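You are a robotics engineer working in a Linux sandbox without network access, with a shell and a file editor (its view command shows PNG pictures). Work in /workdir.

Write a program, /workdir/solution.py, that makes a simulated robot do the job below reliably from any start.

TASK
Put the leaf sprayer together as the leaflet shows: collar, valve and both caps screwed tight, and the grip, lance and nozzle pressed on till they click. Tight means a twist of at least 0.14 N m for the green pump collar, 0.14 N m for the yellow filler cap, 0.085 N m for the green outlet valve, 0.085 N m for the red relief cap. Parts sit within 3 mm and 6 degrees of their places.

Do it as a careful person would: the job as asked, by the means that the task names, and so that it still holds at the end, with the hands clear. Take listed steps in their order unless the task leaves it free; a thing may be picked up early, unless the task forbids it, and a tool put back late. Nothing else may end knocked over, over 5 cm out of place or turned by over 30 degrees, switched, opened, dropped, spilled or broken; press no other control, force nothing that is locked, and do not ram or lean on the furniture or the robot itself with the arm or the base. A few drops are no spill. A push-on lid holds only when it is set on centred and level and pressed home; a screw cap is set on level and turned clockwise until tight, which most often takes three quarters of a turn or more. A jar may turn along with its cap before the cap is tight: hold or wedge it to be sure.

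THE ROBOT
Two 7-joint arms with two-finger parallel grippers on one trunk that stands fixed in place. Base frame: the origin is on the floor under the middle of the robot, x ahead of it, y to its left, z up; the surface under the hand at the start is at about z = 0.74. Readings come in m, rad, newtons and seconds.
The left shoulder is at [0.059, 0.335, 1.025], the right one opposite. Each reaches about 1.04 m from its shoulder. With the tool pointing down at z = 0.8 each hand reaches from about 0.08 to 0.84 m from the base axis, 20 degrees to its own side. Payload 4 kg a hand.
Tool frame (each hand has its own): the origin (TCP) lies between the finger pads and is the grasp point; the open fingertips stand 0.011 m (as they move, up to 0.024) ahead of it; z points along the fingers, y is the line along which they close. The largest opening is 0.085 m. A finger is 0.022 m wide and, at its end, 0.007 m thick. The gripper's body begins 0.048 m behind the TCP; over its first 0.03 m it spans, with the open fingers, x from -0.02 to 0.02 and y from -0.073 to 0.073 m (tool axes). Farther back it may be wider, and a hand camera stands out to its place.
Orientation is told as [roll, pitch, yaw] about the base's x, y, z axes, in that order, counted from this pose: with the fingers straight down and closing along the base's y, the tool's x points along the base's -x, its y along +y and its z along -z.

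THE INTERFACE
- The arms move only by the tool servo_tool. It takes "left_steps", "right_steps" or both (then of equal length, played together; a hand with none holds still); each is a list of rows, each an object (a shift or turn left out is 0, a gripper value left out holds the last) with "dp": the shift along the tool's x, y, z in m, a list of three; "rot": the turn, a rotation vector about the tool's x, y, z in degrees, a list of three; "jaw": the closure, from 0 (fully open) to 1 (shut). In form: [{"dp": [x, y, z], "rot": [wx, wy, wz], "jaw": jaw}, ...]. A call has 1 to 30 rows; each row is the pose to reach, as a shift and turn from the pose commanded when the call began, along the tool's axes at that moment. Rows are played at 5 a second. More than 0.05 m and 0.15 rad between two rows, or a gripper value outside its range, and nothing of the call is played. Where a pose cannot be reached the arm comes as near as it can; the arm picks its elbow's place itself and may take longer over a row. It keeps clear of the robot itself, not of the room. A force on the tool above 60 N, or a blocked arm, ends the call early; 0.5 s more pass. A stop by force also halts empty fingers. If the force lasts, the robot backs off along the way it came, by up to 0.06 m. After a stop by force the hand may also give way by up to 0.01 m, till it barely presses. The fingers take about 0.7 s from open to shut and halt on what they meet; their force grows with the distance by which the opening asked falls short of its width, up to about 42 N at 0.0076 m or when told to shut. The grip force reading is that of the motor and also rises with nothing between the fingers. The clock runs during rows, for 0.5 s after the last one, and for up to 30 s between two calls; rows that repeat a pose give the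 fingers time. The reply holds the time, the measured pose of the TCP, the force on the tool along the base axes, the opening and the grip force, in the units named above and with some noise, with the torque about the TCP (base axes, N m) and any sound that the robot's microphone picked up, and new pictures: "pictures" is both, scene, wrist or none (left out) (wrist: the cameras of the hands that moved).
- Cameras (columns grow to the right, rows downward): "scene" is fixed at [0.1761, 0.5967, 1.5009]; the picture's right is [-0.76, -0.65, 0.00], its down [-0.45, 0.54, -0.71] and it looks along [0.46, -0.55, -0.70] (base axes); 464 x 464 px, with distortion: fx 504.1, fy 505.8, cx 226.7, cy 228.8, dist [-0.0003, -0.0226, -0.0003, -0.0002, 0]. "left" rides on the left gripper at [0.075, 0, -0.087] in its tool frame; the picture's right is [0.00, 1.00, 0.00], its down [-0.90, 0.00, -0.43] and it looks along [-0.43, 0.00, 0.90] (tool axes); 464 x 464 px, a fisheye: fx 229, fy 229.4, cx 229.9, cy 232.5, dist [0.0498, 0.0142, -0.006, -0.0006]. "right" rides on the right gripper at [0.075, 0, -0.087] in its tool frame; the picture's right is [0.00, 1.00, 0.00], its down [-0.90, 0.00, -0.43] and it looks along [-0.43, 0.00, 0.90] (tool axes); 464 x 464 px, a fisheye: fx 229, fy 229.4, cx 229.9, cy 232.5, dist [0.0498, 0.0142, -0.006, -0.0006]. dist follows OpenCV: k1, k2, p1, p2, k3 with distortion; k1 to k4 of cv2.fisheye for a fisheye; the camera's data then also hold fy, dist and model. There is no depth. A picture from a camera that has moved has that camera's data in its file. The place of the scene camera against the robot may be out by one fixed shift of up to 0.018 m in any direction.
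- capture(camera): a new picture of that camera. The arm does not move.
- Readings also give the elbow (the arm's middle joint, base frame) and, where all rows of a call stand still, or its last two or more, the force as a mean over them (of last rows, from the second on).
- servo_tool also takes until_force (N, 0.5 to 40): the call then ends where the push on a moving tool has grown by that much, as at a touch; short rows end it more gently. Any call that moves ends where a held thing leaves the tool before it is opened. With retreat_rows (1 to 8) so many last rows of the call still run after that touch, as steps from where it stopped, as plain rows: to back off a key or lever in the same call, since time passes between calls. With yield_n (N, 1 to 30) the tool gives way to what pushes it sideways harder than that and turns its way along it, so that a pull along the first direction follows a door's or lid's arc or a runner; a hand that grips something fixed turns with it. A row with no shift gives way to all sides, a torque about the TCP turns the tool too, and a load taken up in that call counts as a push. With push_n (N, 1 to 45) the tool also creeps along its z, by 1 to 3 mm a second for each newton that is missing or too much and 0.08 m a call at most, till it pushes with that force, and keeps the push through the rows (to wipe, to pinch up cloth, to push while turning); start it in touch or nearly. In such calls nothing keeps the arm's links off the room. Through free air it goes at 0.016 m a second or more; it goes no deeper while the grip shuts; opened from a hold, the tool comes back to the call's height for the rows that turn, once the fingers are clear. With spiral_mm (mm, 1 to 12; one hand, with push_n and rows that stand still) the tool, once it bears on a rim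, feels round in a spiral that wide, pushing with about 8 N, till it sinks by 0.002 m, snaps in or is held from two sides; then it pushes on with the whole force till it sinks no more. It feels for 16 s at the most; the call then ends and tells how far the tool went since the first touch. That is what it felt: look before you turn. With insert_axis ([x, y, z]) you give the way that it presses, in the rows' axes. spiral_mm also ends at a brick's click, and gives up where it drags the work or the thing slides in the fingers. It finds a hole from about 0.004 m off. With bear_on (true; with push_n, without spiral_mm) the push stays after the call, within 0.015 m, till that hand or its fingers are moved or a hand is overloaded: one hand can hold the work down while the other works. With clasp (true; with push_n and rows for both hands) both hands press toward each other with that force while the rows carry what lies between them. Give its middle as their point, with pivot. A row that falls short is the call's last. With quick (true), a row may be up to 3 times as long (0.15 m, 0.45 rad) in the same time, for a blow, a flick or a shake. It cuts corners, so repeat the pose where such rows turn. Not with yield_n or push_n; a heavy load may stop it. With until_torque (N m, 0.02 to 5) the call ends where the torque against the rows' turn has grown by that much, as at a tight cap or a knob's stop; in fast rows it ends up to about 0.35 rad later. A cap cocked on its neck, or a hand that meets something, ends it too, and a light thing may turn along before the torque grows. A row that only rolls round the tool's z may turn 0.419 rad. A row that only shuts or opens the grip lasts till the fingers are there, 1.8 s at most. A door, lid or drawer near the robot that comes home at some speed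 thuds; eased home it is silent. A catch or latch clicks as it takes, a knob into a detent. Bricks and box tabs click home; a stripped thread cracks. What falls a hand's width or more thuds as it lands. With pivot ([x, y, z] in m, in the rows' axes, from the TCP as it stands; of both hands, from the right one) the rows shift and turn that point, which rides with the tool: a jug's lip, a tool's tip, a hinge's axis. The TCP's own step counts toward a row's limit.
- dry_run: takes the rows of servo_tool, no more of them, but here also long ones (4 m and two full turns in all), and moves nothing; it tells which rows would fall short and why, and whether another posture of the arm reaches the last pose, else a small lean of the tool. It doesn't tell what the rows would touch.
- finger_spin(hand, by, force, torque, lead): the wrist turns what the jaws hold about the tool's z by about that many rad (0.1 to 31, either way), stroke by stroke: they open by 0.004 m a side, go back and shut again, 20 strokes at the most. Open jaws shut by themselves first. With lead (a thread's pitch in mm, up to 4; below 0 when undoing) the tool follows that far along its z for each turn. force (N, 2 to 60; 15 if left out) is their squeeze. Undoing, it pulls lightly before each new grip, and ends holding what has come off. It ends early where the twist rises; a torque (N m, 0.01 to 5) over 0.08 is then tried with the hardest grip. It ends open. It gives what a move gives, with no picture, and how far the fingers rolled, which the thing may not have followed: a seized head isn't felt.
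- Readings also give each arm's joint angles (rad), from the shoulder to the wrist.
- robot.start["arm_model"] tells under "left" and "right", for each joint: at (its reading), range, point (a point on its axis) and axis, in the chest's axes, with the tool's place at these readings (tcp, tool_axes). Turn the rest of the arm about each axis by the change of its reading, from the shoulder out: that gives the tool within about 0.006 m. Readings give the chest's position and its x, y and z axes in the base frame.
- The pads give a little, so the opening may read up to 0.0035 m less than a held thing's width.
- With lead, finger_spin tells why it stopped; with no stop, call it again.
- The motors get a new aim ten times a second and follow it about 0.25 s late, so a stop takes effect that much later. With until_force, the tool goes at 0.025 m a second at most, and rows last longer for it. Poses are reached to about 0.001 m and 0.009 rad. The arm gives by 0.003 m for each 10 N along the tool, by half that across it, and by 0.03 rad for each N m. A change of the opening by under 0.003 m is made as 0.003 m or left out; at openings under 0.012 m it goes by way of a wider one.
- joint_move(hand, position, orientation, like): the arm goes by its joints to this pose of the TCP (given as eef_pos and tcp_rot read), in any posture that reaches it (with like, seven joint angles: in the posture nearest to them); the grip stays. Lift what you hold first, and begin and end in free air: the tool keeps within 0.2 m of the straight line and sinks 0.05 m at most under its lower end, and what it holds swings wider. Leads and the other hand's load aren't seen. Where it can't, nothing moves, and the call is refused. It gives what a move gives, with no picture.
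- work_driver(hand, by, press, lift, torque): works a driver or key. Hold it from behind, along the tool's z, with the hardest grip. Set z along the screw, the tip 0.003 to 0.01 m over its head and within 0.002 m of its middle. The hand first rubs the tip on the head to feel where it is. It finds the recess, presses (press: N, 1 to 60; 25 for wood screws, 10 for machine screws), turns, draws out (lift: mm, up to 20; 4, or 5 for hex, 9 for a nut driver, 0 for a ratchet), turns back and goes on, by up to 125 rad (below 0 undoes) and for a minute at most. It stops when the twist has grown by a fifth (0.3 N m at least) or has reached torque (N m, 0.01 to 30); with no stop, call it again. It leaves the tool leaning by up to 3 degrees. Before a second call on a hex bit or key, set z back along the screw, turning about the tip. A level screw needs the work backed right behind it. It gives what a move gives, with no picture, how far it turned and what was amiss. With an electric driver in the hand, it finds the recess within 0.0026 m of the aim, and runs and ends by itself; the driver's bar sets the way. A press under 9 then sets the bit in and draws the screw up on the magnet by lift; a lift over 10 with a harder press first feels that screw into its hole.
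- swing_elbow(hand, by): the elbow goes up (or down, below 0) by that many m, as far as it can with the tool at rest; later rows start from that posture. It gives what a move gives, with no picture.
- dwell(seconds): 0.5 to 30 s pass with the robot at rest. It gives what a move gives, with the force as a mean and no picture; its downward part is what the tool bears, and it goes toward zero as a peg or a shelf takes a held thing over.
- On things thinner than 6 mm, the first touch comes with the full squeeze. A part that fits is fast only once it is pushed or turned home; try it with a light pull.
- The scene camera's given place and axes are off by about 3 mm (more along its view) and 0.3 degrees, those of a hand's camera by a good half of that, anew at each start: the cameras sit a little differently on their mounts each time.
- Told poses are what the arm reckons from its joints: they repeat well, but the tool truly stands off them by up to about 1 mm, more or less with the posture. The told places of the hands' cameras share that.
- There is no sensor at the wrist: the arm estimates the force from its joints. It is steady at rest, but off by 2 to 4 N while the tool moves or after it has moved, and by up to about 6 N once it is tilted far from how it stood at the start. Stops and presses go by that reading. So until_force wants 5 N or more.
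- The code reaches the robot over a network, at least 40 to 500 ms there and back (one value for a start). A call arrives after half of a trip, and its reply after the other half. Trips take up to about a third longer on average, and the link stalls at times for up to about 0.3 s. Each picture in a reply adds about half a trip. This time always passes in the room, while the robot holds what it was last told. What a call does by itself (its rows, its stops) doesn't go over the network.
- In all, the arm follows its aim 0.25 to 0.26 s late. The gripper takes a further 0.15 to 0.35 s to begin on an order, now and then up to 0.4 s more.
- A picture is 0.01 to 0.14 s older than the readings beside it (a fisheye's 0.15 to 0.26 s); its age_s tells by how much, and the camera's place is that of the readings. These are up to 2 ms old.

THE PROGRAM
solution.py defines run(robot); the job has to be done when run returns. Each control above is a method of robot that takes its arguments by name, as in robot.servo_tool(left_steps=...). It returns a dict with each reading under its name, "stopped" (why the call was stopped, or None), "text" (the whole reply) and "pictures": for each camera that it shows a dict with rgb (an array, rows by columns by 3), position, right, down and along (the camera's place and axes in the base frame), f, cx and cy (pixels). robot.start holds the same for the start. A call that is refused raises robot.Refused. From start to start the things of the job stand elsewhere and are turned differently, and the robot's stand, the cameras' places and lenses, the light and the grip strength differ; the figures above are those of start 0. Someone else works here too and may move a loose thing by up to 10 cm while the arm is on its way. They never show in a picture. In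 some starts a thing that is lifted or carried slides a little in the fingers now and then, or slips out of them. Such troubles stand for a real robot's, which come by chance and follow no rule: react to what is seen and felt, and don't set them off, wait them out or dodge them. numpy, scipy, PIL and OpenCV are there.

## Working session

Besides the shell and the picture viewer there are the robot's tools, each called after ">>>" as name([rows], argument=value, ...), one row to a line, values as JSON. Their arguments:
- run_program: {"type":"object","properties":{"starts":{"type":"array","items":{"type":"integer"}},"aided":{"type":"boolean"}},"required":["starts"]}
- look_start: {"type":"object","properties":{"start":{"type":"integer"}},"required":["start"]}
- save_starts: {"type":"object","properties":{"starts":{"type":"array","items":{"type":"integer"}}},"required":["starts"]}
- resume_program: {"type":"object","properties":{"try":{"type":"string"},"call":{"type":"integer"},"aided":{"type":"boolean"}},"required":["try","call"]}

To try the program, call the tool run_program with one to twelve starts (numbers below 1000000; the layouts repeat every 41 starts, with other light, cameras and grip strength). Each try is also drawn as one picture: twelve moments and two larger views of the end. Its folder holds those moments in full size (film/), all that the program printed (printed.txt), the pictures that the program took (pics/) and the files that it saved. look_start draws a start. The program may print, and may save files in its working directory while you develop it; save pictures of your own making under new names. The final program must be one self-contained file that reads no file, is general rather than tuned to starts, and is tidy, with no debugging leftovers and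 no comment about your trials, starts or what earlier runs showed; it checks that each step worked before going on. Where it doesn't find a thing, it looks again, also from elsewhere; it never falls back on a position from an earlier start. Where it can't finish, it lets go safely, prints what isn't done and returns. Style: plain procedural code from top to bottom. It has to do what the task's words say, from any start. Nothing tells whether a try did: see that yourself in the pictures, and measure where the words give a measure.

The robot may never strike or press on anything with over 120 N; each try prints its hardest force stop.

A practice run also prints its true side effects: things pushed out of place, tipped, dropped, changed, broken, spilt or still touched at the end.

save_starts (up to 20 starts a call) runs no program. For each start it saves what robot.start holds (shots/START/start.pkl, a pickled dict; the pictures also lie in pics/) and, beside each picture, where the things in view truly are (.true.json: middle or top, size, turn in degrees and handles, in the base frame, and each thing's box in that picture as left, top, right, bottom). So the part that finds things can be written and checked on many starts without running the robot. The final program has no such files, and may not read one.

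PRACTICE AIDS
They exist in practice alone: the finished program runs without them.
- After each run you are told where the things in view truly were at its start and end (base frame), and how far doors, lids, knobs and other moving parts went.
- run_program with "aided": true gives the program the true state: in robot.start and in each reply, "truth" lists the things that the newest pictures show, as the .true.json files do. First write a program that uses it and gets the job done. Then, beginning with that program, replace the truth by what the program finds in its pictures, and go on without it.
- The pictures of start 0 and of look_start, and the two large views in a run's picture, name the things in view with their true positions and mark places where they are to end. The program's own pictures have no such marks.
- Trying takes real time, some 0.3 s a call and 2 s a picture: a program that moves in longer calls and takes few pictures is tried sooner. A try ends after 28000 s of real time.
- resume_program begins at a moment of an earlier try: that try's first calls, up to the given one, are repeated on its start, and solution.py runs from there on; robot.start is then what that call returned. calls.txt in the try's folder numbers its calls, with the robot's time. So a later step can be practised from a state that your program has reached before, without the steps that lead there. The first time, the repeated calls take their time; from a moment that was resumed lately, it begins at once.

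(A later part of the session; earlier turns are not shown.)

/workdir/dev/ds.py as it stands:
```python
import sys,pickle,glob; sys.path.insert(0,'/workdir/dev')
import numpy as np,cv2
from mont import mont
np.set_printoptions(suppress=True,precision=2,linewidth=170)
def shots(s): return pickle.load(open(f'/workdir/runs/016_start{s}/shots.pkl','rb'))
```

```bash
cd /workdir && cat src/e_vision.py src/f_find.py
```

```text
# ---------------------------------------------------------------- seeing

def developed(hand, shot):
    """A picture from a hand camera, with what is needed to measure in it."""
    axes = np.array([shot["right"], shot["down"], shot["along"]], float)
    return SimpleNamespace(hand=hand, rgb=np.float32(shot["rgb"]), told=pose(np.multiply(shot["position"], 1000), axes.T),
                           focal=np.array([shot["f"], shot["fy"]]), centre=np.array([shot["cx"], shot["cy"]]),
                           lens=np.r_[shot["dist"][::-1], 1], hands=np.vstack([hand_solids(h) for h in HANDS]))


def camera(picture):
    return picture.told @ state.mount[picture.hand]


def project(picture, points):
    p = carry(inverse(camera(picture)), points)
    off_axis = np.arctan2(np.hypot(p[..., 0], p[..., 1]), p[..., 2])[..., None]
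    return picture.centre + picture.focal * unit(p[..., :2]) * off_axis * np.polyval(picture.lens, off_axis ** 2)


def sight(picture, pixel):
    """The direction in which the camera sees this pixel."""
    p, table = (pixel - picture.centre) / picture.focal, np.linspace(0, 1.5, 300)
    off_axis = np.interp(np.linalg.norm(p), table * np.polyval(picture.lens, table ** 2), table)
    return camera(picture)[:3, :3] @ np.r_[unit(p) * np.sin(off_axis), np.cos(off_axis)]


def in_frame(picture, pixels):
    inside = ((pixels > 3) & (pixels < np.array(picture.rgb.shape[1::-1]) - 4)).all(-1)
    return inside & (np.linalg.norm((pixels - picture.centre) / picture.focal, axis=-1) < 1.14)


def shades(picture, pixels):
    """The colours at a table of pixels, as shares of white."""
    rgb = cv2.remap(picture.rgb, np.float32(pixels), None, cv2.INTER_LINEAR, borderMode=cv2.BORDER_REPLICATE)
    return rgb / state.white[picture.hand]


def likeness(colour, rgb):
    """From 0 to 1: how well a table of shades matches the colour."""
    h, s, v = cv2.split(cv2.cvtColor(np.float32(rgb), cv2.COLOR_RGB2HSV))
    return np.clip(0.5 + np.minimum.reduce(COLOURS[colour](np.where(h > 290, h - 360, h), s, v)), 0, 1)


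def circle(frame, z, r, kind):
    """Points on a rim, their tangents and their kind."""
    a = np.linspace(0, 2 * np.pi, int(14 + 1.3 * r), endpoint=False)
    radial = np.c_[np.cos(a), np.sin(a), 0 * a]
    return carry(frame, r * radial + z * Z), np.cross(Z, radial) @ frame[:3, :3].T, np.full(len(a), kind, "U8")


@functools.lru_cache(None)
def drawing(name):
    """What the camera can make out of a thing: its rims, its turned pieces and its solids."""
    if name == "tank":
        r, rims, pieces = 9, [circle(pose((*neck, 0)), *bore, "hole") for neck, bore in BORES.items()], []
        for a, across, along in ((0, 60, 100), (90, 100, 60), (180, 60, 100), (270, 100, 60)):
            frame = turn(Z, a) @ pose((across - r, 0, TANK_HEIGHT - r)) @ turn(X, 90)
            pieces.append((frame, (r - along, along - r, r), "white"))
        solids = [box(-60, 60, r - 100, 100 - r, 0, TANK_HEIGHT - r), box(r - 60, 60 - r, -100, 100, 0, TANK_HEIGHT - r),
                  box(r - 60, 60 - r, r - 100, 100 - r, 0, TANK_HEIGHT)]
        solids += [placed(frame, cylinder(r, *section[:2]))[0] for frame, section, _ in pieces]
        solids += [cylinder(NECKS[neck][-1][2], TANK_HEIGHT, bore[0], *neck) for neck, bore in BORES.items()]
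        return rims, pieces, np.array(solids)
    pieces = turned_pieces(name)
    rims = [circle(frame, z, r, colour) for frame, s, colour in pieces for z, r in ((s[0], s[2]), (s[1], s[-1]))[len(s) - 3:]]
    rims += [circle(np.eye(4), z, r, "coral" if name == "seal" else "hole") for z, r in PARTS[name]["holes"]]
    return rims, pieces, part_solids(name)


def outline(name, eye):
    """The edges of a thing as seen from the eye, in its own frame: points, outward directions and kinds.

    The kind is the thing's colour (or "plain") on its silhouette, "hole" on the rim of a dark hole, else "inner".
    """
    if name == "ball":
        centre = height(name) / 2 * Z
        facing = pose(centre, Rotation.align_vectors([eye - centre], [Z])[0].as_matrix())
        points, _, kinds = circle(facing, 0, height(name) / 2, "blue")
        return points, unit(points - centre), kinds
    rims, pieces, solids = drawing(name)
    curves = list(rims)
    for frame, s, colour in pieces:
        e, z = carry(inverse(frame), eye), np.linspace(s[0], s[1], int((s[1] - s[0]) / 3.5) + 3)[1:-1, None]
        slope = (s[-1] - s[2]) / (s[1] - s[0])
        cosine = (s[2] + slope * (e[2] - s[0])) / (np.hypot(e[0], e[1]) + 1e-9)
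        for side in (1, -1) if abs(cosine) < 1 else ():
            a = np.arctan2(e[1], e[0]) + side * np.arccos(cosine)
            radial = np.array([np.cos(a), np.sin(a), 0])
            curves.append((carry(frame, (s[2] + slope * (z - s[0])) * radial + z * Z),
                           np.tile(frame[:3, :3] @ (Z + slope * radial), (len(z), 1)), np.full(len(z), colour, "U8")))
    points, tangents, kinds = map(np.concatenate, zip(*curves))
    view = unit(points - eye)
    outward = unit(np.cross(tangents, view))
    plus, minus = (hidden(solids, eye, eye + 3 * (points + side * outward - eye)) for side in (0.8, -0.8))
    hole = kinds == "hole"
    flip = np.where(hole, (outward * np.cross(tangents, Z)).sum(1) < 0, plus & ~minus)
    outward[flip] *= -1
    kinds[(plus == minus) & ~hole] = "inner"
    keep = ~hidden(solids, eye, points - 0.5 * view, -0.25) & ((name != "tank") | (kinds != "inner"))
    return points[keep], outward[keep], kinds[keep]


def in_view(things, T, picture, blockers):
    """The edge points of the things (names and poses in the frame T) that the picture should show.

    Gives the points in that frame, their pixels, their outward directions in the picture, their kinds,
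    and the share of all edge points that they make up.
    """
    eye, found, count = camera(picture)[:3, 3], [], 0
    for name, P in things.items():
        points, outward, kinds = outline(name, carry(inverse(T @ P), eye))
        points, outward, count = carry(P, points), outward @ P[:3, :3].T, count + len(points)
        for neighbour, Q in things.items():
            if neighbour != name and neighbour not in ("seal", "ball"):
                keep = ~hidden(placed(Q, drawing(neighbour)[2]), carry(inverse(T), eye), points, -0.3)
                points, outward, kinds = points[keep], outward[keep], kinds[keep]
        found.append((points, outward, kinds))
    points, outward, kinds = map(np.concatenate, zip(*found))
    world = carry(T, points)
    pixels = project(picture, world)
    normals = unit(project(picture, carry(T, points + outward)) - pixels)
    keep = in_frame(picture, pixels) & ~hidden(picture.hands, eye, world, 1.2) & ~hidden(blockers, eye, world)
    return points[keep], pixels[keep], normals[keep], kinds[keep], keep.sum() / max(count, 1)


def across_edges(picture, pixels, normals, kinds, offsets):
    """Along lines across the edges: the shades, and their likeness to each edge's own colour."""
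    rgb = shades(picture, pixels[:, None] + normals[:, None] * offsets[:, None])
    own = np.zeros(rgb.shape[:2])
    for colour in set(kinds) & set(COLOURS):
        own[kinds == colour] = likeness(colour, rgb[kinds == colour])
    return rgb, own


def matches(things, T, picture, blockers, reach):
    """Pairs the edge points with edges in the picture within about reach pixels, and weighs each pair."""
    points, pixels, normals, kinds, _ = in_view(things, T, picture, blockers)
    if not len(points):
        return points, pixels, normals, kinds, np.zeros(0)
    offsets = np.arange(-1.5 * reach - 2, 1.5 * reach + 2.1, 0.5)
    rgb, own = across_edges(picture, pixels, normals, kinds, offsets)
    slope = 2 * ndimage.gaussian_filter1d(rgb, 1.1 + reach / 12, axis=1, order=1)
    light = slope.mean(2)
    strength = np.sqrt(light ** 2 + 2 * ((slope - light[..., None]) ** 2).sum(2))
    coloured = np.isin(kinds, list(COLOURS))
    inside, outside = (own[:, np.clip(np.arange(len(offsets)) + by, 0, len(offsets) - 1)] for by in (-3, 4))
    gate = np.where(coloured[:, None], 0.12 + 0.88 * inside * (1 - 0.8 * outside), 0.5 if reach < 5 else 0.25)
    gate[kinds == "hole"] = light[kinds == "hole"] > 0
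    peak = (strength >= np.roll(strength, 1, 1)) & (strength > np.roll(strength, -1, 1))
    merit = peak * gate * np.tanh(strength / 0.09)
    best, row = (merit * np.exp(-(offsets / reach) ** 2))[:, 1:-1].argmax(1) + 1, np.arange(len(points))
    before, at, after = (strength[row, best + k] for k in (-1, 0, 1))
    found = offsets[best] + np.clip(0.25 * (before - after) / np.minimum(before - 2 * at + after, -1e-9), -0.25, 0.25)
    return points, pixels + normals * found[:, None], normals, kinds, merit[row, best]


def astray(picture, T, pair):
    """By how many pixels each edge point stands outside the edge that it was paired with."""
    points, pixels, normals = pair[:3]
    return ((project(picture, carry(T, points)) - pixels) * normals).sum(1)


def fit(things, T, pictures, blockers, slack, pivot=None, reaches=(9, 6, 3, 2, 1.5), calibrate=False):
    """Moves the frame T till the edges of the things lie on those in the pictures.

    slack: how far it may be off, in mm along and in degrees about the axes of the pose pivot.
    With calibrate, the place of the camera on its hand is put right too.
    """
    pivot = T if pivot is None else pivot
    slack = np.r_[slack, 0.4, [1.5, 1.5, 1.5, 0.15, 0.15, 0.15] if calibrate else []]
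    x, lever = np.zeros(len(slack)), inverse(pivot) @ T

    def moved(x):
        if calibrate:
            state.mount[pictures[0].hand] = nudged(np.eye(4), x[7:])
        return pivot @ nudged(np.eye(4), x[:6]) @ lever

    def misfit(x):
        T = moved(x)
        return np.concatenate([astray(picture, T, pair) + x[6] * (pair[3] != "hole") * (pair[3] != "inner")
                               for picture, pair in zip(pictures, pairs)])

    for reach in reaches:
        pairs = [matches(things, moved(x), picture, blockers, reach) for picture in pictures]
        weights, r, step = np.concatenate([pair[-1] for pair in pairs]), misfit(x), 0 * x
        J = np.array([(misfit(x + 0.02 * d) - r) / 0.02 for d in np.eye(len(x))]).T
        for spread in np.array([1, 0.7, 0.5, 0.35, 0.35, 0.35]) * reach:
            w = weights / (1 + ((r + J @ step) / spread) ** 2) * 1.5 / (1 + reach)
            prior = 1 / (slack ** 2 + (x + step) ** 2 / 6)
            step = np.linalg.solve(J.T * w @ J + np.diag(prior), -J.T * w @ r - prior * x)
        x = x + step
    return moved(x)


def overlap(name, T, picture, blockers):
    """A rough measure, from 0 to 1, of how well a patch of the part's colour fills its silhouette."""
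    _, pixels, normals, kinds, share = in_view({name: np.eye(4)}, T, picture, blockers)
    coloured = np.isin(kinds, list(COLOURS))
    if coloured.sum() < 6:
        return 0
    own = across_edges(picture, pixels, normals, kinds, np.array([-3.5, -1.5, 1.5, 3.5]))[1][coloured]
    return (own @ [0.5, 0.5, -0.5, -0.5]).mean() * share ** 0.3


def support(things, T, pictures, blockers):
    """From 0 to 1: how closely the edges of the things lie on edges of the right kind in the pictures."""
    votes = weights = 0
    for picture in pictures:
        pair = matches(things, T, picture, blockers, 2)
        kinds, nearness = pair[3], 200 / np.linalg.norm(camera(picture)[:3, 3] - T[:3, 3])
        vote = np.minimum(pair[4] * np.where(np.isin(kinds, ("plain", "inner")), 2, 1.2), 1)
        vote = vote / (1 + (astray(picture, T, pair) / 1.3) ** 4)
        weight = np.where(kinds == "inner", 0.3, 1) * nearness
        votes, weights = votes + weight @ np.where(kinds == "inner", 0.4 + 0.6 * vote, vote), weights + weight.sum()
    return votes / (weights + 3)


def share_shown(things, T, picture, blockers):
    return in_view(things, T, picture, blockers)[-1]


# ---------------------------------------------------------------- finding things in pictures

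def assembly():
    return {"tank": np.eye(4), **state.mounted}


def balance_white(pictures):
    """Takes the brighter part of the tank's top for white."""
    top = carry(state.tank, [(x, y, TANK_HEIGHT) for x in (-46, -38, 38, 46) for y in (-88, -75, -30, 30, 75, 88)])
    seen = []
    for picture in pictures:
        pixels = project(picture, top)
        keep = in_frame(picture, pixels) & ~hidden(picture.hands, camera(picture)[:3, 3], top, 3)
        seen.append(shades(picture, pixels[None])[0, keep])
    seen = np.vstack(seen)
    if len(seen) > 8:
        state.white[pictures[0].hand] *= np.median(seen[seen.min(1) >= np.percentile(seen.min(1), 60)], axis=0)


def search_tank(pictures):
    """Looks for the tank's white oblong in a view from above that is made of the pictures. Gives its pose or None."""
    grid = np.stack(np.meshgrid(np.arange(330, 950, 6), np.arange(-480, 480, 6), BOARD_TOP + TANK_HEIGHT), -1)[:, :, 0]
    votes, views = np.zeros((2, *grid.shape[:2]), np.float32)
    for picture in pictures:
        pixels = project(picture, grid)
        covered = hidden(picture.hands, camera(picture)[:3, 3], grid.reshape(-1, 3), 2).reshape(votes.shape)
        valid = in_frame(picture, pixels) & ~covered
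        votes += valid * (2 * likeness("white", shades(picture, pixels)) - 1)
        views += valid
    guesses, patch = [], np.stack(np.meshgrid(*[np.arange(-150, 151, 6)] * 2, 0), -1)[:, :, 0]
    for yaw in range(0, 180, 6):
        beyond = (abs(patch @ turn(Z, yaw)[:3, :3]) - [60, 100, 99]).max(-1)
        match = cv2.filter2D(votes / np.maximum(views, 1), -1, np.float32((beyond < 0) * 1.6 - (beyond < 24) * 0.6))
        at = np.unravel_index(match.argmax(), match.shape)
        guesses.append((match[at], pose(grid[at] - TANK_HEIGHT * Z) @ turn(Z, yaw)))
    found = [fit(assembly(), T @ turn(Z, flip), pictures, NOTHING, [15, 15, 0.5, 0.1, 0.1, 8], reaches=(14, 10, 6, 4, 2))
             for _, T in sorted(guesses, key=lambda g: -g[0])[:2] for flip in (0, 180)]
    scores = [support(assembly(), T, pictures, NOTHING) for T in found]
    return found[np.argmax(scores)] if max(scores) > 0.45 else None


@functools.lru_cache(None)
def resting_ways(name):
    """The ways in which a part can rest on a flat top: its tilt, and the height of its middle."""
    z, r = np.array([(s[k], s[2 - 3 * k]) for s in PARTS[name]["sections"] for k in (0, 1)]).T
    if name in ("ball", "seal"):
        return [(0, height(name) / 2)]
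    tilts = np.radians(np.arange(181))[:, None]
    above = (r * np.sin(tilts) - (z - np.average(z, weights=r ** 2)) * np.cos(tilts)).max(1)
    low = np.flatnonzero(above == ndimage.minimum_filter1d(above, 9))
    return [(int(t), (r * np.sin(tilts[t]) - (z - height(name) / 2) * np.cos(tilts[t])).max()) for t in low]


def at_rest(name, way, place, yaw, spin=0):
    """The pose of a part that rests in this way with its middle above the place."""
    return pose(place + way[1] * Z) @ turn(Z, yaw) @ turn(Y, way[0]) @ turn(Z, spin) @ pose(-height(name) / 2 * Z)


def resting_poses(name, place, count=12):
    for way in resting_ways(name):
        lying, sided = 0 < way[0] < 180, name == "nozzle"
        for yaw in np.linspace(0, 360, count, endpoint=False) if lying or sided else [0]:
            for spin in (79, -79) if lying and sided else [0]:
                yield at_rest(name, way, place, yaw, spin)


def patches(name, picture, blockers):
    """The patches in the picture that could be the part: their solid angles and the places of the floor under them."""
    coloured = [(s, colour) for s, colour in zip(PARTS[name]["sections"], PARTS[name]["colours"]) if colour]
    sizes = sum(2 * (s[1] - s[0]) * s[2] for s, _ in coloured), np.pi * max(s[2] for s, _ in coloured) ** 2
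    mask = np.uint8(likeness(coloured[0][1], picture.rgb / state.white[picture.hand]) > 0.5)
    _, _, stats, centres = cv2.connectedComponentsWithStats(cv2.morphologyEx(mask, cv2.MORPH_CLOSE, np.ones((3, 3))))
    eye, blockers = camera(picture)[:3, 3], np.vstack([picture.hands, blockers])
    for area, centre in zip(stats[1:, 4] / picture.focal.prod(), centres[1:]):
        way = sight(picture, centre) if area > 3e-4 and in_frame(picture, centre) else Z
        for level in (TABLE_TOP, BOARD_TOP, BOARD_TOP + TANK_HEIGHT) if way[2] < -0.3 else ():
            far = (level + 14 - eye[2]) / way[2]
            spot = eye + far * way
            if (250 < spot[0] < 1000 and abs(spot[1]) < 750 and 0.2 * min(sizes) < area * far ** 2 < 2 * sum(sizes)
                    and level in floors_near(spot) and not hidden(blockers, eye, (spot - 25 * way)[None])[0]):
                yield far, spot - 14 * Z, way


def guesses(name, picture, place, way):
    """Resting poses that put the coloured portion of the part on the line of sight."""
    pieces = [(carry(frame, (s[0] + s[1]) / 2 * Z), (s[1] - s[0]) * s[2])
              for frame, s, colour in turned_pieces(name) if colour != "plain"]
    centre = sum(p * area for p, area in pieces) / sum(area for _, area in pieces)
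    eye = camera(picture)[:3, 3]
    for T in resting_poses(name, place):
        for c in carry(T, [centre, (height(name) - 4) * Z][:1 + (T[2, 2] > 0.99 and height(name) > 50)]):
            yield shifted(T, eye + way * (c[2] - eye[2]) / way[2] - c)


def measure(name, T, pictures, reaches=(9, 6, 3, 2, 1.5)):
    """Fits a loose part to the pictures, both freely and as resting on a flat top. Gives the better score and pose."""
    things, blockers, swivel = {name: np.eye(4)}, screens(name), 0.1 if name == "ball" else 10
    free = fit(things, T, pictures, blockers, [8, 8, 2, swivel, swivel, 2 * swivel], pose(middle(name, T)), reaches)
    if name == "seal" and free[2, 2] < 0:
        free = free @ pose(height(name) * Z) @ turn(X, 180)
    centre, yaw = middle(name, free), heading(free[:3, 2])
    way = min(resting_ways(name), key=lambda w: abs(w[0] - angle(free[:3, 2], Z)))
    floors = floors_near(centre, 10 + height(name) / 2 * np.hypot(*free[:2, 2]) + PARTS[name]["sections"][0][2])
    place = np.r_[centre[:2], min(floors, key=lambda z: abs(z + way[1] - centre[2]))]
    spin = heading(at_rest(name, way, place, yaw)[:3, :3].T @ free[:3, 0])
    resting = at_rest(name, way, place, yaw, spin)
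    slack = [5, 5, 0.4, swivel if 0 < way[0] < 180 else 0.1, 0.1, swivel]
    resting = fit(things, resting, pictures, blockers, slack, pose(middle(name, resting)) @ turn(Z, yaw), (5, 3, 2, 1.5))
    doubt = 0.94 if len(set(floors)) > 1 else 0.85
    return max((doubt * support(things, free, pictures, blockers), free),
               (support(things, resting, pictures, blockers), resting), key=lambda f: f[0])


def best_views(name, T, pictures, count=4):
    blockers = screens(name)
    return sorted(pictures, key=lambda p: -share_shown({name: np.eye(4)}, T, p, blockers)
                  / np.linalg.norm(camera(p)[:3, 3] - T[:3, 3]))[:count]


def candidates(name, pictures):
    """Scores and poses for all that might be the part in the pictures."""
    blockers, groups = screens(name), []
    spots = [(*patch, picture) for picture in pictures for patch in patches(name, picture, blockers)]
    for _, place, way, picture in sorted(spots, key=lambda s: s[0]):
        group = next((g for g in groups if np.linalg.norm(g[0][1] - place) < 22), None)
        if group is None:
            groups.append([(picture, place, way)])
        else:
            group.append((picture, place, way))
    likely = [[state.board @ pose((x, y, 0))] for x, y, _, _ in STANDS if height(name) > 80]
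    for group in groups:
        likely.append([])
        for picture, place, way in group[:2]:
            rough = [(overlap(name, T, picture, blockers), T) for T in guesses(name, picture, place, way)]
            likely[-1] += [T for score, T in sorted(rough, key=lambda r: r[0])[-4:] + rough[:1] if score > 0.15]
    ranked = []
    for poses in filter(None, likely):
        views = best_views(name, poses[0], pictures, 3)
        rough = [(np.mean([overlap(name, T, p, blockers) for p in views]), T) for T in poses]
        ranked.append(sorted(rough, key=lambda r: -r[0]))
    for group in sorted(ranked, key=lambda g: -g[0][0])[:5]:
        tried = []
        for score, T in group:
            alike = any(gap(T, U)[1] < 20 and gap(T, U)[0] < 6 for U in tried)
            if score > 0.1 and not alike and (len(tried) < 3 or T[2, 2] > 0.99):
                tried.append(T)
                yield measure(name, T, best_views(name, T, pictures))


def search_parts(names, pictures):
    """Looks for the loose parts in the pictures and notes where they lie. The least doubtful part chooses first."""
    found = {name: sorted(candidates(name, pictures), key=lambda c: -c[0]) for name in names}
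    ALL = [(*c, name) for name in found for c in found[name]]
    while True:
        for name, options in found.items():
            taken = [placed(T, part_solids(n)) for n, T in state.loose.items()]
            options[:] = [(score, T) for score, T in options if score > 0.42 and name not in state.loose
                          and clearance(np.vstack(taken + [NOTHING]), carry(T, part_skin(name))) > -3]
        leads = {name: options[0][0] - max([0.3] + [score for score, T in options if gap(T, options[0][1])[0] > 120])
                 for name, options in found.items() if options}
        if not leads:
            return ALL
        name = max(leads, key=leads.get)
        state.loose[name] = found[name][0][1]
```

```bash
cd /workdir && cat src/g_look.py src/h_plan.py dev/t11.py dev/vt.py dev/fake.py
```

```text
# ---------------------------------------------------------------- looking round

def photograph(hand):
    return developed(hand, state.robot.capture(camera=hand)["pictures"][hand])


def view(target, distance, hands=HANDS, unlike=()):
    """Takes a hand to where it sees the target, if possible not as in the pictures unlike. Gives a list of pictures."""
    choice = viewpoint(np.array(target, float), distance, hands, [camera(p)[:3, 3] for p in unlike])
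    if not choice:
        return []
    travel(*choice)
    return [photograph(choice[0])]


def carried():
    """The solids of what the hands hold."""
    return np.vstack([NOTHING] + [placed(measured(h) @ H, part_solids(name)) for h, (name, H) in state.held.items()])


def track_tank(pictures):
    """Updates the tank's pose from pictures that should show it about where it was. False if they do not."""
    T = fit(assembly(), state.tank, pictures, carried(), [6, 6, 0.7, 0.1, 0.1, 4], reaches=(10, 6, 3, 2, 1.5))
    if support(assembly(), T, pictures, carried()) < 0.45:
        return False
    T[:3, :3] = turn(Z, heading(T[:3, 0]))[:3, :3]
    state.tank = T
    return True


def find_tank(hands=HANDS):
    """Looks for the tank from high above, from one place after the other."""
    pictures = []
    for target in ((600, -50), (560, -200), (560, 150), (700, -100), (480, 0)):
        pictures += view((*target, BOARD_TOP + TANK_HEIGHT), 200, hands, pictures)
        T = search_tank(pictures) if pictures else None
        if T is not None:
            state.tank = T
            return
    raise Trouble("the tank is not to be seen")


def calibrate(hand):
    """Looks at the tank from three sides to learn the camera's white and its true place on the hand."""
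    pictures = []
    for _ in range(3):
        pictures += view(carry(state.tank, 115 * Z), 55, [hand], pictures)
        if pictures and not track_tank(pictures[-1:]):
            raise Trouble("the tank is not where it was")
    if len(pictures) > 1:
        balance_white(pictures)
        state.tank = fit(assembly(), shifted(state.tank, (BOARD_TOP - state.tank[2, 3]) * Z), pictures, NOTHING,
                         [6, 6, 0.5, 0.05, 0.05, 4], reaches=(6, 4, 3, 2, 1.5, 1.5), calibrate=True)
    return pictures


def survey():
    """Finds the tank, the board under it and the loose parts."""
    first = [developed(hand, state.reading["pictures"][hand]) for hand in HANDS]
    for picture in first:
        state.white[picture.hand] = np.float32([1.04, 1, 0.93]) * np.percentile(picture.rgb[..., 0], 97)
    state.tank = search_tank(first)
    if state.tank is None:
        find_tank()
    state.board = state.tank
    state.at_work = "left"
    for hand, side in (("right", -1), ("left", 1)):
        for attempt in range(3):
            try:
                state.album += calibrate(hand)
                break
            except Trouble:
                find_tank()
        if gap(state.board, state.tank)[0] < 12:
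            state.board = state.tank
        for x, y in ((130, 90), (70, 330), (-130, 330), (-150, 90)):
            state.album += view(carry(state.board, (x, side * y, 0)), 210, [hand])
    search_parts(list(PARTS), state.album)


def search_round(name, near):
    """Looks for a part in ever wider circles round a place, and then over the whole table."""
    state.loose.pop(name, None)
    state.album = []
    places = [near] * 2 + [carry(state.board, (x, y, 0)) for x in (-150, 110, -300) for y in (-330, -110, 110, 330)]
    for place in sorted(places, key=lambda p: np.linalg.norm(p - near)):
        state.album += view((*place[:2], floor_under(place)), 190, unlike=state.album[-1:] if place is near else ())
        if state.album:
            track_tank(state.album[-1:])
            search_parts([name], state.album[-3:])
        if name in state.loose:
            return
    raise Trouble("the %s is not to be seen" % name)


def look_closely(name, picture):
    """Measures a loose part anew in a picture from nearby. False if it is not about where it was."""
    T = state.loose[name]
    earlier = [p for p in best_views(name, T, state.album, 3)
               if support({name: np.eye(4)}, T, [p], screens(name)) > 0.4]
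    state.album.append(picture)
    T = measure(name, T, [picture] + earlier)[1]
    T = fit({name: np.eye(4)}, T, [picture], screens(name), [1.5, 1.5, 0.3, 0.3, 0.3, 3], pose(middle(name, T)), (3, 2, 1.5))
    if support({name: np.eye(4)}, T, [picture], screens(name)) < 0.4:
        return False
    state.loose[name] = T
    return True


def look_in_hand(hand, picture):
    """Measures how the part sits in the fingers. False if it is not to be seen there."""
    name, H = state.held[hand]
    tool, things = measured(hand), {name: np.eye(4)}
    contact = tool @ pose((tip(opening(hand)) - 6) * Z)
    swivel = 0.1 if name == "ball" else 3
    fits = []
    for slack, reaches in (([1.5, 0.7, 0.7, swivel / 4, swivel, swivel], (5, 3, 2, 1.5)),
                           ([4, 1, 4, swivel / 2, 3 * swivel, 2 * swivel], (16, 12, 9, 6, 4, 3, 2, 1.5))):
        T = fit(things, tool @ H, [picture], NOTHING, slack, contact, reaches)
        fits.append((support(things, T, [picture], NOTHING) - 0.05 * len(fits), T))
    score, T = max(fits, key=lambda f: f[0])
    if score > 0.3:
        state.held[hand] = name, inverse(tool) @ T
    return score > 0.3


def look_at_rod(pictures):
    """The plunger leans in the barrel till the collar is on: measures which way."""
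    pictures = pictures + view(carry(state.tank @ on_neck("plunger", 160), 0 * Z), 55, [pictures[0].hand], pictures)
    things, foot = {"plunger": np.eye(4)}, state.tank @ on_neck("plunger", PARTS["plunger"]["rest"]) @ pose(5 * Z)
    blockers = placed(state.tank, tank_solids("plunger"))
    poses = [foot @ turn(Z, way) @ turn(Y, lean) @ pose(-5 * Z) for lean in (2.5, 5, 7) for way in range(0, 360, int(60 / lean))]
    poses = sorted(poses, key=lambda T: -support(things, T, pictures, blockers))[:4]
    poses = [fit(things, T, pictures, blockers, [0.4, 0.4, 1, 2, 2, 0.1], foot, (3, 2, 1.5)) for T in poses]
    score, T = max(((support(things, T, pictures, blockers), T) for T in poses), key=lambda f: f[0])
    state.mounted["plunger"] = inverse(state.tank) @ T
    return score > 0.4


def look_at_seat(name, pictures):
    """Measures a part that should sit on its neck. Gives its pose in the tank's frame, or None if it is not there."""
    things, blockers = {name: np.eye(4)}, placed(state.tank, tank_solids(name))
    T = state.tank @ state.mounted[name]
    T = fit(things, T, pictures, blockers, [0.5, 0.5, 4, 1.5, 1.5, 10], T @ pose((PARTS[name]["mouth"] - PARTS[name]["rest"]) * Z))
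    return inverse(state.tank) @ T if support(things, T, pictures, blockers) > 0.4 else None


# ---------------------------------------------------------------- choosing grasps

def grip_width(name):
    return 8 if name == "seal" else round(2 * PARTS[name]["sections"][PARTS[name]["band"]][2])


@functools.lru_cache(None)
def grasps(name):
    """The ways to hold a part, cheapest first: a price, the tool's lean from the part's axis, its pose in the part's frame.

    The seal is pinched by its wall, all else across its band.
    """
    z0, z1 = PARTS[name]["sections"][PARTS[name]["band"]][:2]
    z0, z1 = (5.4, 13.4) if name == "ball" else (max(z0, z1 - 32), z1)
    width, offset, full = grip_width(name), 17.55 * (name == "seal"), min(z1 - z0, 16)
    axis = np.arange(z0 + 0.25, z1, 0.5)[:, None] * Z
    solids, found = part_solids(name)[:-len(SPOUT) if name == "nozzle" else None], []
    for lean in [0] + [sign * a for a in (8, 16, 24, 34, 45, 56, 68, 80, 90, 120, 135, 150) for sign in (1, -1)]:
        for across in {round(a * np.sin(np.radians(lean))) for a in (1, 4, 7, 11)}:
            for level in np.arange(z0 - 5, z1 + 6, 2):
                G = pose((-across, offset, level)) @ turn(Y, lean) @ DOWNWARD @ pose(-tip(width) * Z)
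                x, _, z = carry(inverse(G), axis).T
                contact = 0.5 * ((abs(x) < 10) & (z < tip(width) - 0.5) & (z > tip(width) - 36)).sum()
                if contact >= max(full / 2, 4.5) and clearance(solids, carry(G, hand_shape(width + 1)[1]), 1) > -0.1:
                    found.append((4 * max(0, 1 - contact / full) + abs(contact - full) / 40, lean, G))
    return sorted(found, key=lambda g: g[0] + abs(g[1]) / 16)


def backed(T, by):
    return T @ pose(-by * Z)


def reachable(hand, poses):
    """The posture at the first of the poses, if the arm gets from there to the others too."""
    found = []
    for T in poses:
        found.append(posture(hand, T))
        if found[-1] is None or abs(found[-1] - found[0]).max() > 0.9:
            return None
    return found[0]


def crowding(name, T, width, solids, own):
    """A price for how near the hand comes to things as it opens to the width at T and backs away; None if it touches."""
    shut, wide = hand_shape(grip_width(name) + 1)[1], hand_shape(width)[1]
    floor, things = solids[:2], solids[2:]
    room = 8
    for U, points in ((T, shut), (T, wide), (backed(T, 18), wide), (backed(T, 40), wide)):
        seen = carry(U, points)
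        if clearance(floor, seen, 2) < 1.2 or clearance(own, seen, 2) < (-0.2 if points is shut else 1.5):
            return None
        room = min(room, clearance(things, seen, 8))
        if room < 1.2:
            return None
    return (8 - room) / 5


def spins(T, G, count=24):
    """The grasp G turned round the axis of a part at T: turns and tool poses, without those from below."""
    start = heading(-T[2, :3]) if abs(T[2, 2]) < 0.999 else 0
    for spin in start + np.linspace(0, 360, count, endpoint=False):
        tool = T @ turn(Z, spin) @ G
        if tool[2, 2] < 0.05:
            yield spin, tool


def slant(tool):
    return angle(tool[:3, 2], -Z)


def plan_move(name, targets):
    """The best way to take a loose part to one of the targets, or None.

    A target has the part's lowest pose, the height from which it is lowered there, and whether its turn is fixed.
    """
    P, solids, best = state.loose[name], obstacles(name), None
    own = placed(P, part_solids(name))
    for base, lean, G in grasps(name):
        if best and base + abs(lean) / 16 + 0.5 >= best.price:
            break
        tools = [(spin, tool) for spin, tool in spins(P, G) if slant(tool) < 66]
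        for hand in HANDS:
            price = base + abs(lean) / 16 + 2.5 * (state.at_work == other(hand))
            picks = [(spin, tool, posture(hand, tool)) for spin, tool in tools]
            picks = sorted([(effort(hand, q) + slant(tool) / 25, spin, tool, q) for spin, tool, q in picks if q is not None],
                           key=lambda p: p[0])
            places, taken = None, 0
            for pick_price, spin, tool, q in picks:
                if taken == (8 if name == "nozzle" else 2) or best and price + pick_price >= best.price:
                    break
                if reachable(hand, [tool, backed(tool, 45), shifted(tool, 35 * Z)]) is None:
                    continue
                if places is None:
                    places = [SimpleNamespace(target=t, spin=s, tool=U, q=posture(hand, U), checked=False)
                              for t in targets for s, U in spins(t.pose, G) if not t.fixed]
                fixed = [(t, t.pose @ turn(Z, spin) @ G) for t in targets if t.fixed]
                options = places + [SimpleNamespace(target=t, spin=spin, tool=U, q=posture(hand, U), checked=False) for t, U in fixed]
                options = [o for o in options if o.q is not None]
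                if not options:
                    continue
                for width in grip_width(name) + np.array([16, 9]):
                    tight = crowding(name, tool, width, solids, own)
                    if tight is not None:
                        break
                else:
                    continue
                taken, so_far = taken + 1, price + pick_price + tight + (width < grip_width(name) + 16)
                for place in sorted(options, key=lambda o: effort(hand, o.q, q) + o.target.price):
                    total = so_far + effort(hand, place.q, q) + place.target.price
                    if best and total >= best.price:
                        break
                    if not place.checked:
                        place.checked, place.crowding = True, room_to_place(name, hand, place, solids)
                    if place.crowding is not None and (not best or total + place.crowding < best.price):
                        best = SimpleNamespace(price=total + place.crowding, hand=hand, grasp=turn(Z, spin) @ G, width=width,
                                               target=place.target, spin=place.spin - spin)
    return best


def room_to_place(name, hand, place, solids):
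    """The price of the crowding where a part is set down; None if the hand cannot do it."""
    tool, rise = place.tool, place.target.rise
    if reachable(hand, [tool, backed(tool, 45), shifted(tool, rise * Z)]) is None:
        return None
    for up in np.arange(10, rise, 15):
        if clearance(solids, carry(shifted(tool, up * Z), hand_shape(grip_width(name))[1]), 3) < 2:
            return None
    return crowding(name, tool, grip_width(name) + 7, solids, NOTHING)


def neck_target(name):
    part = PARTS[name]
    low = (part["rest"] if "twist" in part else part.get("home", part["rest"])) + part["drop"]
    return SimpleNamespace(pose=state.tank @ on_neck(name, low), rise=part["mouth"] + HOVER - low, fixed=name == "nozzle", price=0)


def free_places(count):
    """Clear spots on the table or the board, in front of the tank where both arms reach."""
    things = obstacles()[2:]
    places = [np.array([x, y, floor_under((x, y, 0))]) for x in range(400, 620, 20) for y in range(-300, 301, 25)]
    places = [p for p in places if len(set(floors_near(p, 50))) == 1 and p[2] <= BOARD_TOP]
    merits = np.minimum(distances(things, np.array(places) + 10 * Z).min(0), 110) - [np.hypot(p[0] - 480, p[1]) / 8 for p in places]
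    chosen = []
    for k in np.argsort(-merits):
        if len(chosen) < count and all(np.linalg.norm(places[k] - p) > 90 for p in chosen):
            chosen.append(places[k])
    return chosen


def stopovers(name, lying):
    """Targets at which a part can be set down, to be taken up again in a better grasp."""
    if lying:
        way = min(resting_ways(name), key=lambda w: abs(w[0] - 80))
        poses = [at_rest(name, way, place + Z, yaw) for place in free_places(2) for yaw in (130, 180, 230)]
    else:
        poses = [pose(place + Z) for place in free_places(3)]
        if "yellow cap" in state.done:
            poses.append(state.tank @ state.mounted["yellow cap"] @ pose((height("yellow cap") + 4) * Z))
    return [SimpleNamespace(pose=T, rise=20, fixed=False, price=0) for T in poses]


def plan_stroke(name):
    """The best hand and grasp to turn a cap, the turn at which to begin, and how far the hand can go clockwise."""
    P, best = state.tank @ on_neck(name, PARTS[name]["home"]), None
    solids = np.vstack([obstacles()[:2], screens(name)])
    for base, lean, G in grasps(name):
        if abs(lean) > 30 or best and base + abs(lean) / 8 + 1 >= best.price:
            continue
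        for hand in HANDS:
            run = []
            for yaw in range(720, -1, -10):
                tool = P @ turn(Z, yaw) @ G
                q = reachable(hand, [tool, backed(tool, 40)])
                usable = q is not None and abs(q[5]) > 0.4 and all(
                    clearance(solids, carry(tool, hand_shape(grip_width(name) + extra)[1]), 4) > 3 for extra in (0, 9))
                if run and not (usable and abs(q - run[-1][1]).max() < 0.4):
                    span = run[0][0] - run[-1][0]
                    price = base + abs(lean) / 8 + 300 / (span + 1) + 2.5 * (state.at_work == other(hand))
                    if span >= 30 and (not best or price < best.price):
                        best = SimpleNamespace(price=price, hand=hand, grasp=G, yaw=run[0][0], span=span)
                    run = []
                if usable:
                    run.append((yaw, q))
    return best
exec(open('/workdir/dev/vt.py').read())
HOVER=10
REF=pickle.load(open('/workdir/dev/ref.pkl','rb'))[0]
for s in map(int,sys.argv[1:]):
    P=prepared(s); state.loose={n:T for n,T in REF[s].items() if n in PARTS}; state.at_work='left'; state.done=[]
    for n in PARTS:
        if n not in state.loose: continue
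        t=time.time(); ng=len(grasps(n)); t1=time.time(); out=''
        for k in range(3):
            pl=plan_move(n,[neck_target(n)]); direct=pl is not None
            if not pl: pl=plan_move(n,stopovers(n,state.loose[n][2,2]<-.7))
            if not pl: out+=' NONE'; break
            tool=state.loose[n]@pl.grasp; U=pl.target.pose@turn(Z,pl.spin)@pl.grasp; h=pl.hand; state.at_work=h
            state.reading[h+'_joint angles']=posture(h,U)
            out+=' %s%s p%.1f slant %d>%d cam%+d tipz %.0f w%d q6 %.1f %.1f'%('' if direct else 'STAGE ',h[0],pl.price,slant(tool),slant(U),100*U[2,0],carry(pl.grasp,tip(grip_width(n))*Z)[2],pl.width-grip_width(n),posture(h,tool)[5],posture(h,U)[5])
            if direct: break
            state.loose[n]=pl.target.pose@turn(Z,pl.spin)
        del state.loose[n]; state.mounted[n]=on_neck(n,PARTS[n].get('home',PARTS[n]['rest'])); t2=time.time()
        if 'twist' in PARTS[n]:
            st=plan_stroke(n); out+=' | '+('%s slant %d span %d'%(st.hand[0],slant(st.grasp),st.span) if st else 'NO STROKE')
        state.done.append(n)
        print(s,n,ng,out,'t %.1f %.1f %.1f'%(t1-t,t2-t1,time.time()-t2),flush=True)
exec(open('/workdir/dev/ds.py').read())
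import time
for f in sorted(glob.glob('/workdir/src/[a-z]_*.py')): exec(compile(open(f).read(),f,'exec'))
TRUE={'seal':'pump seal','barrel':'pump barrel','ball':'valve ball','plunger':'pump plunger','collar':'green pump collar','grip':'black pump grip','poppet':'relief poppet','strainer':'filler strainer','red cap':'red relief cap','yellow cap':'yellow filler cap','dip tube':'dip tube','valve':'green outlet valve','lance':'brass lance','filter':'nozzle filter','nozzle':'orange nozzle'}
def reset():
    state.mount={h:np.eye(4) for h in HANDS}; state.white={h:np.float32([215,210,198]) for h in HANDS}
    state.loose={}; state.mounted={}; state.held={}; state.tank=state.board=None
def load_set(s):
    reset(); S=shots(s); P=[]
    for sh in S:
        state.reading=sh['reading']; p=developed(sh['hand'],sh['pic']); p.tag=sh['tag']; p.truth={t['name']:t for t in sh['truth']}; P.append(p)
    return P
def true_tank(P):
    t=[p.truth['sprayer tank'] for p in P if 'sprayer tank' in p.truth][0]
    return pose(np.array([*t['centre'][:2],0])*1000+[0,25.5,BOARD_TOP])
NONE=np.zeros((0,16))
def draw(p,things,T,blockers=NONE,half=None,size=300,centre=None,dots=True):
    _,px,n,k,_=in_view(things,T,p,blockers)
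    allp=project(p,carry(T,[[0,0,15]])) if not len(px) else px
    c=(allp.min(0)+allp.max(0))/2 if centre is None else centre; half=half or max(14,np.ptp(allp,axis=0).max()/2+10); s=size/(2*half)
    M=np.array([[s,0,size/2-s*c[0]],[0,s,size/2-s*c[1]]]); im=cv2.warpAffine(np.uint8(p.rgb)[:,:,::-1].copy(),M,(size,size),flags=cv2.INTER_CUBIC)
    if dots:
        for q,kk in zip(px,k): cv2.circle(im,tuple(np.round((q@M[:,:2].T+M[:,2])*16).astype(int).tolist()),14,(0,255,255) if kk=='edge' else (255,0,255) if kk=='hole' else (255,255,0),-1,cv2.LINE_AA,4)
    return im
def label(im,t): cv2.putText(im,t,(2,12),0,.42,(0,0,0),3); cv2.putText(im,t,(2,12),0,.42,(255,255,255),1); return im
def prepared(s):
    P=load_set(s); K=true_tank(P)
    for h in HANDS:
        V=[p for p in P if p.tag=='tank' and p.hand==h]
        if not V: continue
        state.tank=state.board=fit({'tank':np.eye(4)},K,V,NONE,[15,15,.5,.1,.1,8],reaches=(8,5,3,2,1.5),calibrate=True); balance_white(V)
    return P
def truth_of(p_list,name):
    return [p.truth[TRUE[name]] for p in p_list if TRUE[name] in p.truth][-1]
def err(name,T,t):
    c=carry(T,[7*(name=='nozzle'),0,height(name)/2]); return c-np.array(t['centre'])*1000, angle(T[:3,2],Z), t['tilt']
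import sys,time; sys.path.insert(0,'/workdir/dev')
exec(open('/workdir/solution.py').read())
import cam,truth as TR
class Fake:
    class Refused(Exception): pass
    def __init__(s,n):
        s.start=cam.start(n); s.tr=list(TR.truth(n).values()); s.start['truth']=s.tr; s.r=dict(s.start); state.reading=s.r; s.T={h:measured(h) for h in HANDS}
    def put(s,h,T,q=None):
        s.T[h]=T; s.r=dict(s.r); s.r[h+'_eef_pos']=T[:3,3]/1000; s.r[h+'_tcp_rot']=Rotation.from_matrix((T@DOWNWARD)[:3,:3]).as_euler('xyz'); s.r[h+'_joint angles']=posture(h,T,np.array(s.r[h+'_joint angles'] if q is None else q))
    def servo_tool(s,**k):
        for h in HANDS:
            T0=s.T[h]
            for r in k.get(h+'_steps',[]):
                T=T0@pose(np.array(r.get('dp',[0,0,0]))*1000,Rotation.from_rotvec(r.get('rot',[0,0,0]),degrees=True).as_matrix()); g=gap(T,s.T[h]); assert g[0]<50 and g[1]<8.59,g; s.put(h,T); s.r['time']+=.2
        s.r['time']+=.7; return s.r
    def joint_move(s,hand,position,orientation,like): s.put(hand,pose(np.array(position)*1000,Rotation.from_euler('xyz',orientation).as_matrix())@DOWNWARD,like); print('jm'); return s.r
    def swing_elbow(s,**k): return s.r
    def capture(s,camera): return dict(pictures=s.start['pictures'],truth=s.tr)
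import os; os.chdir('/tmp'); t=time.time(); f=Fake(int(sys.argv[1])); run(f); print(time.time()-t,f.r['time'])
```

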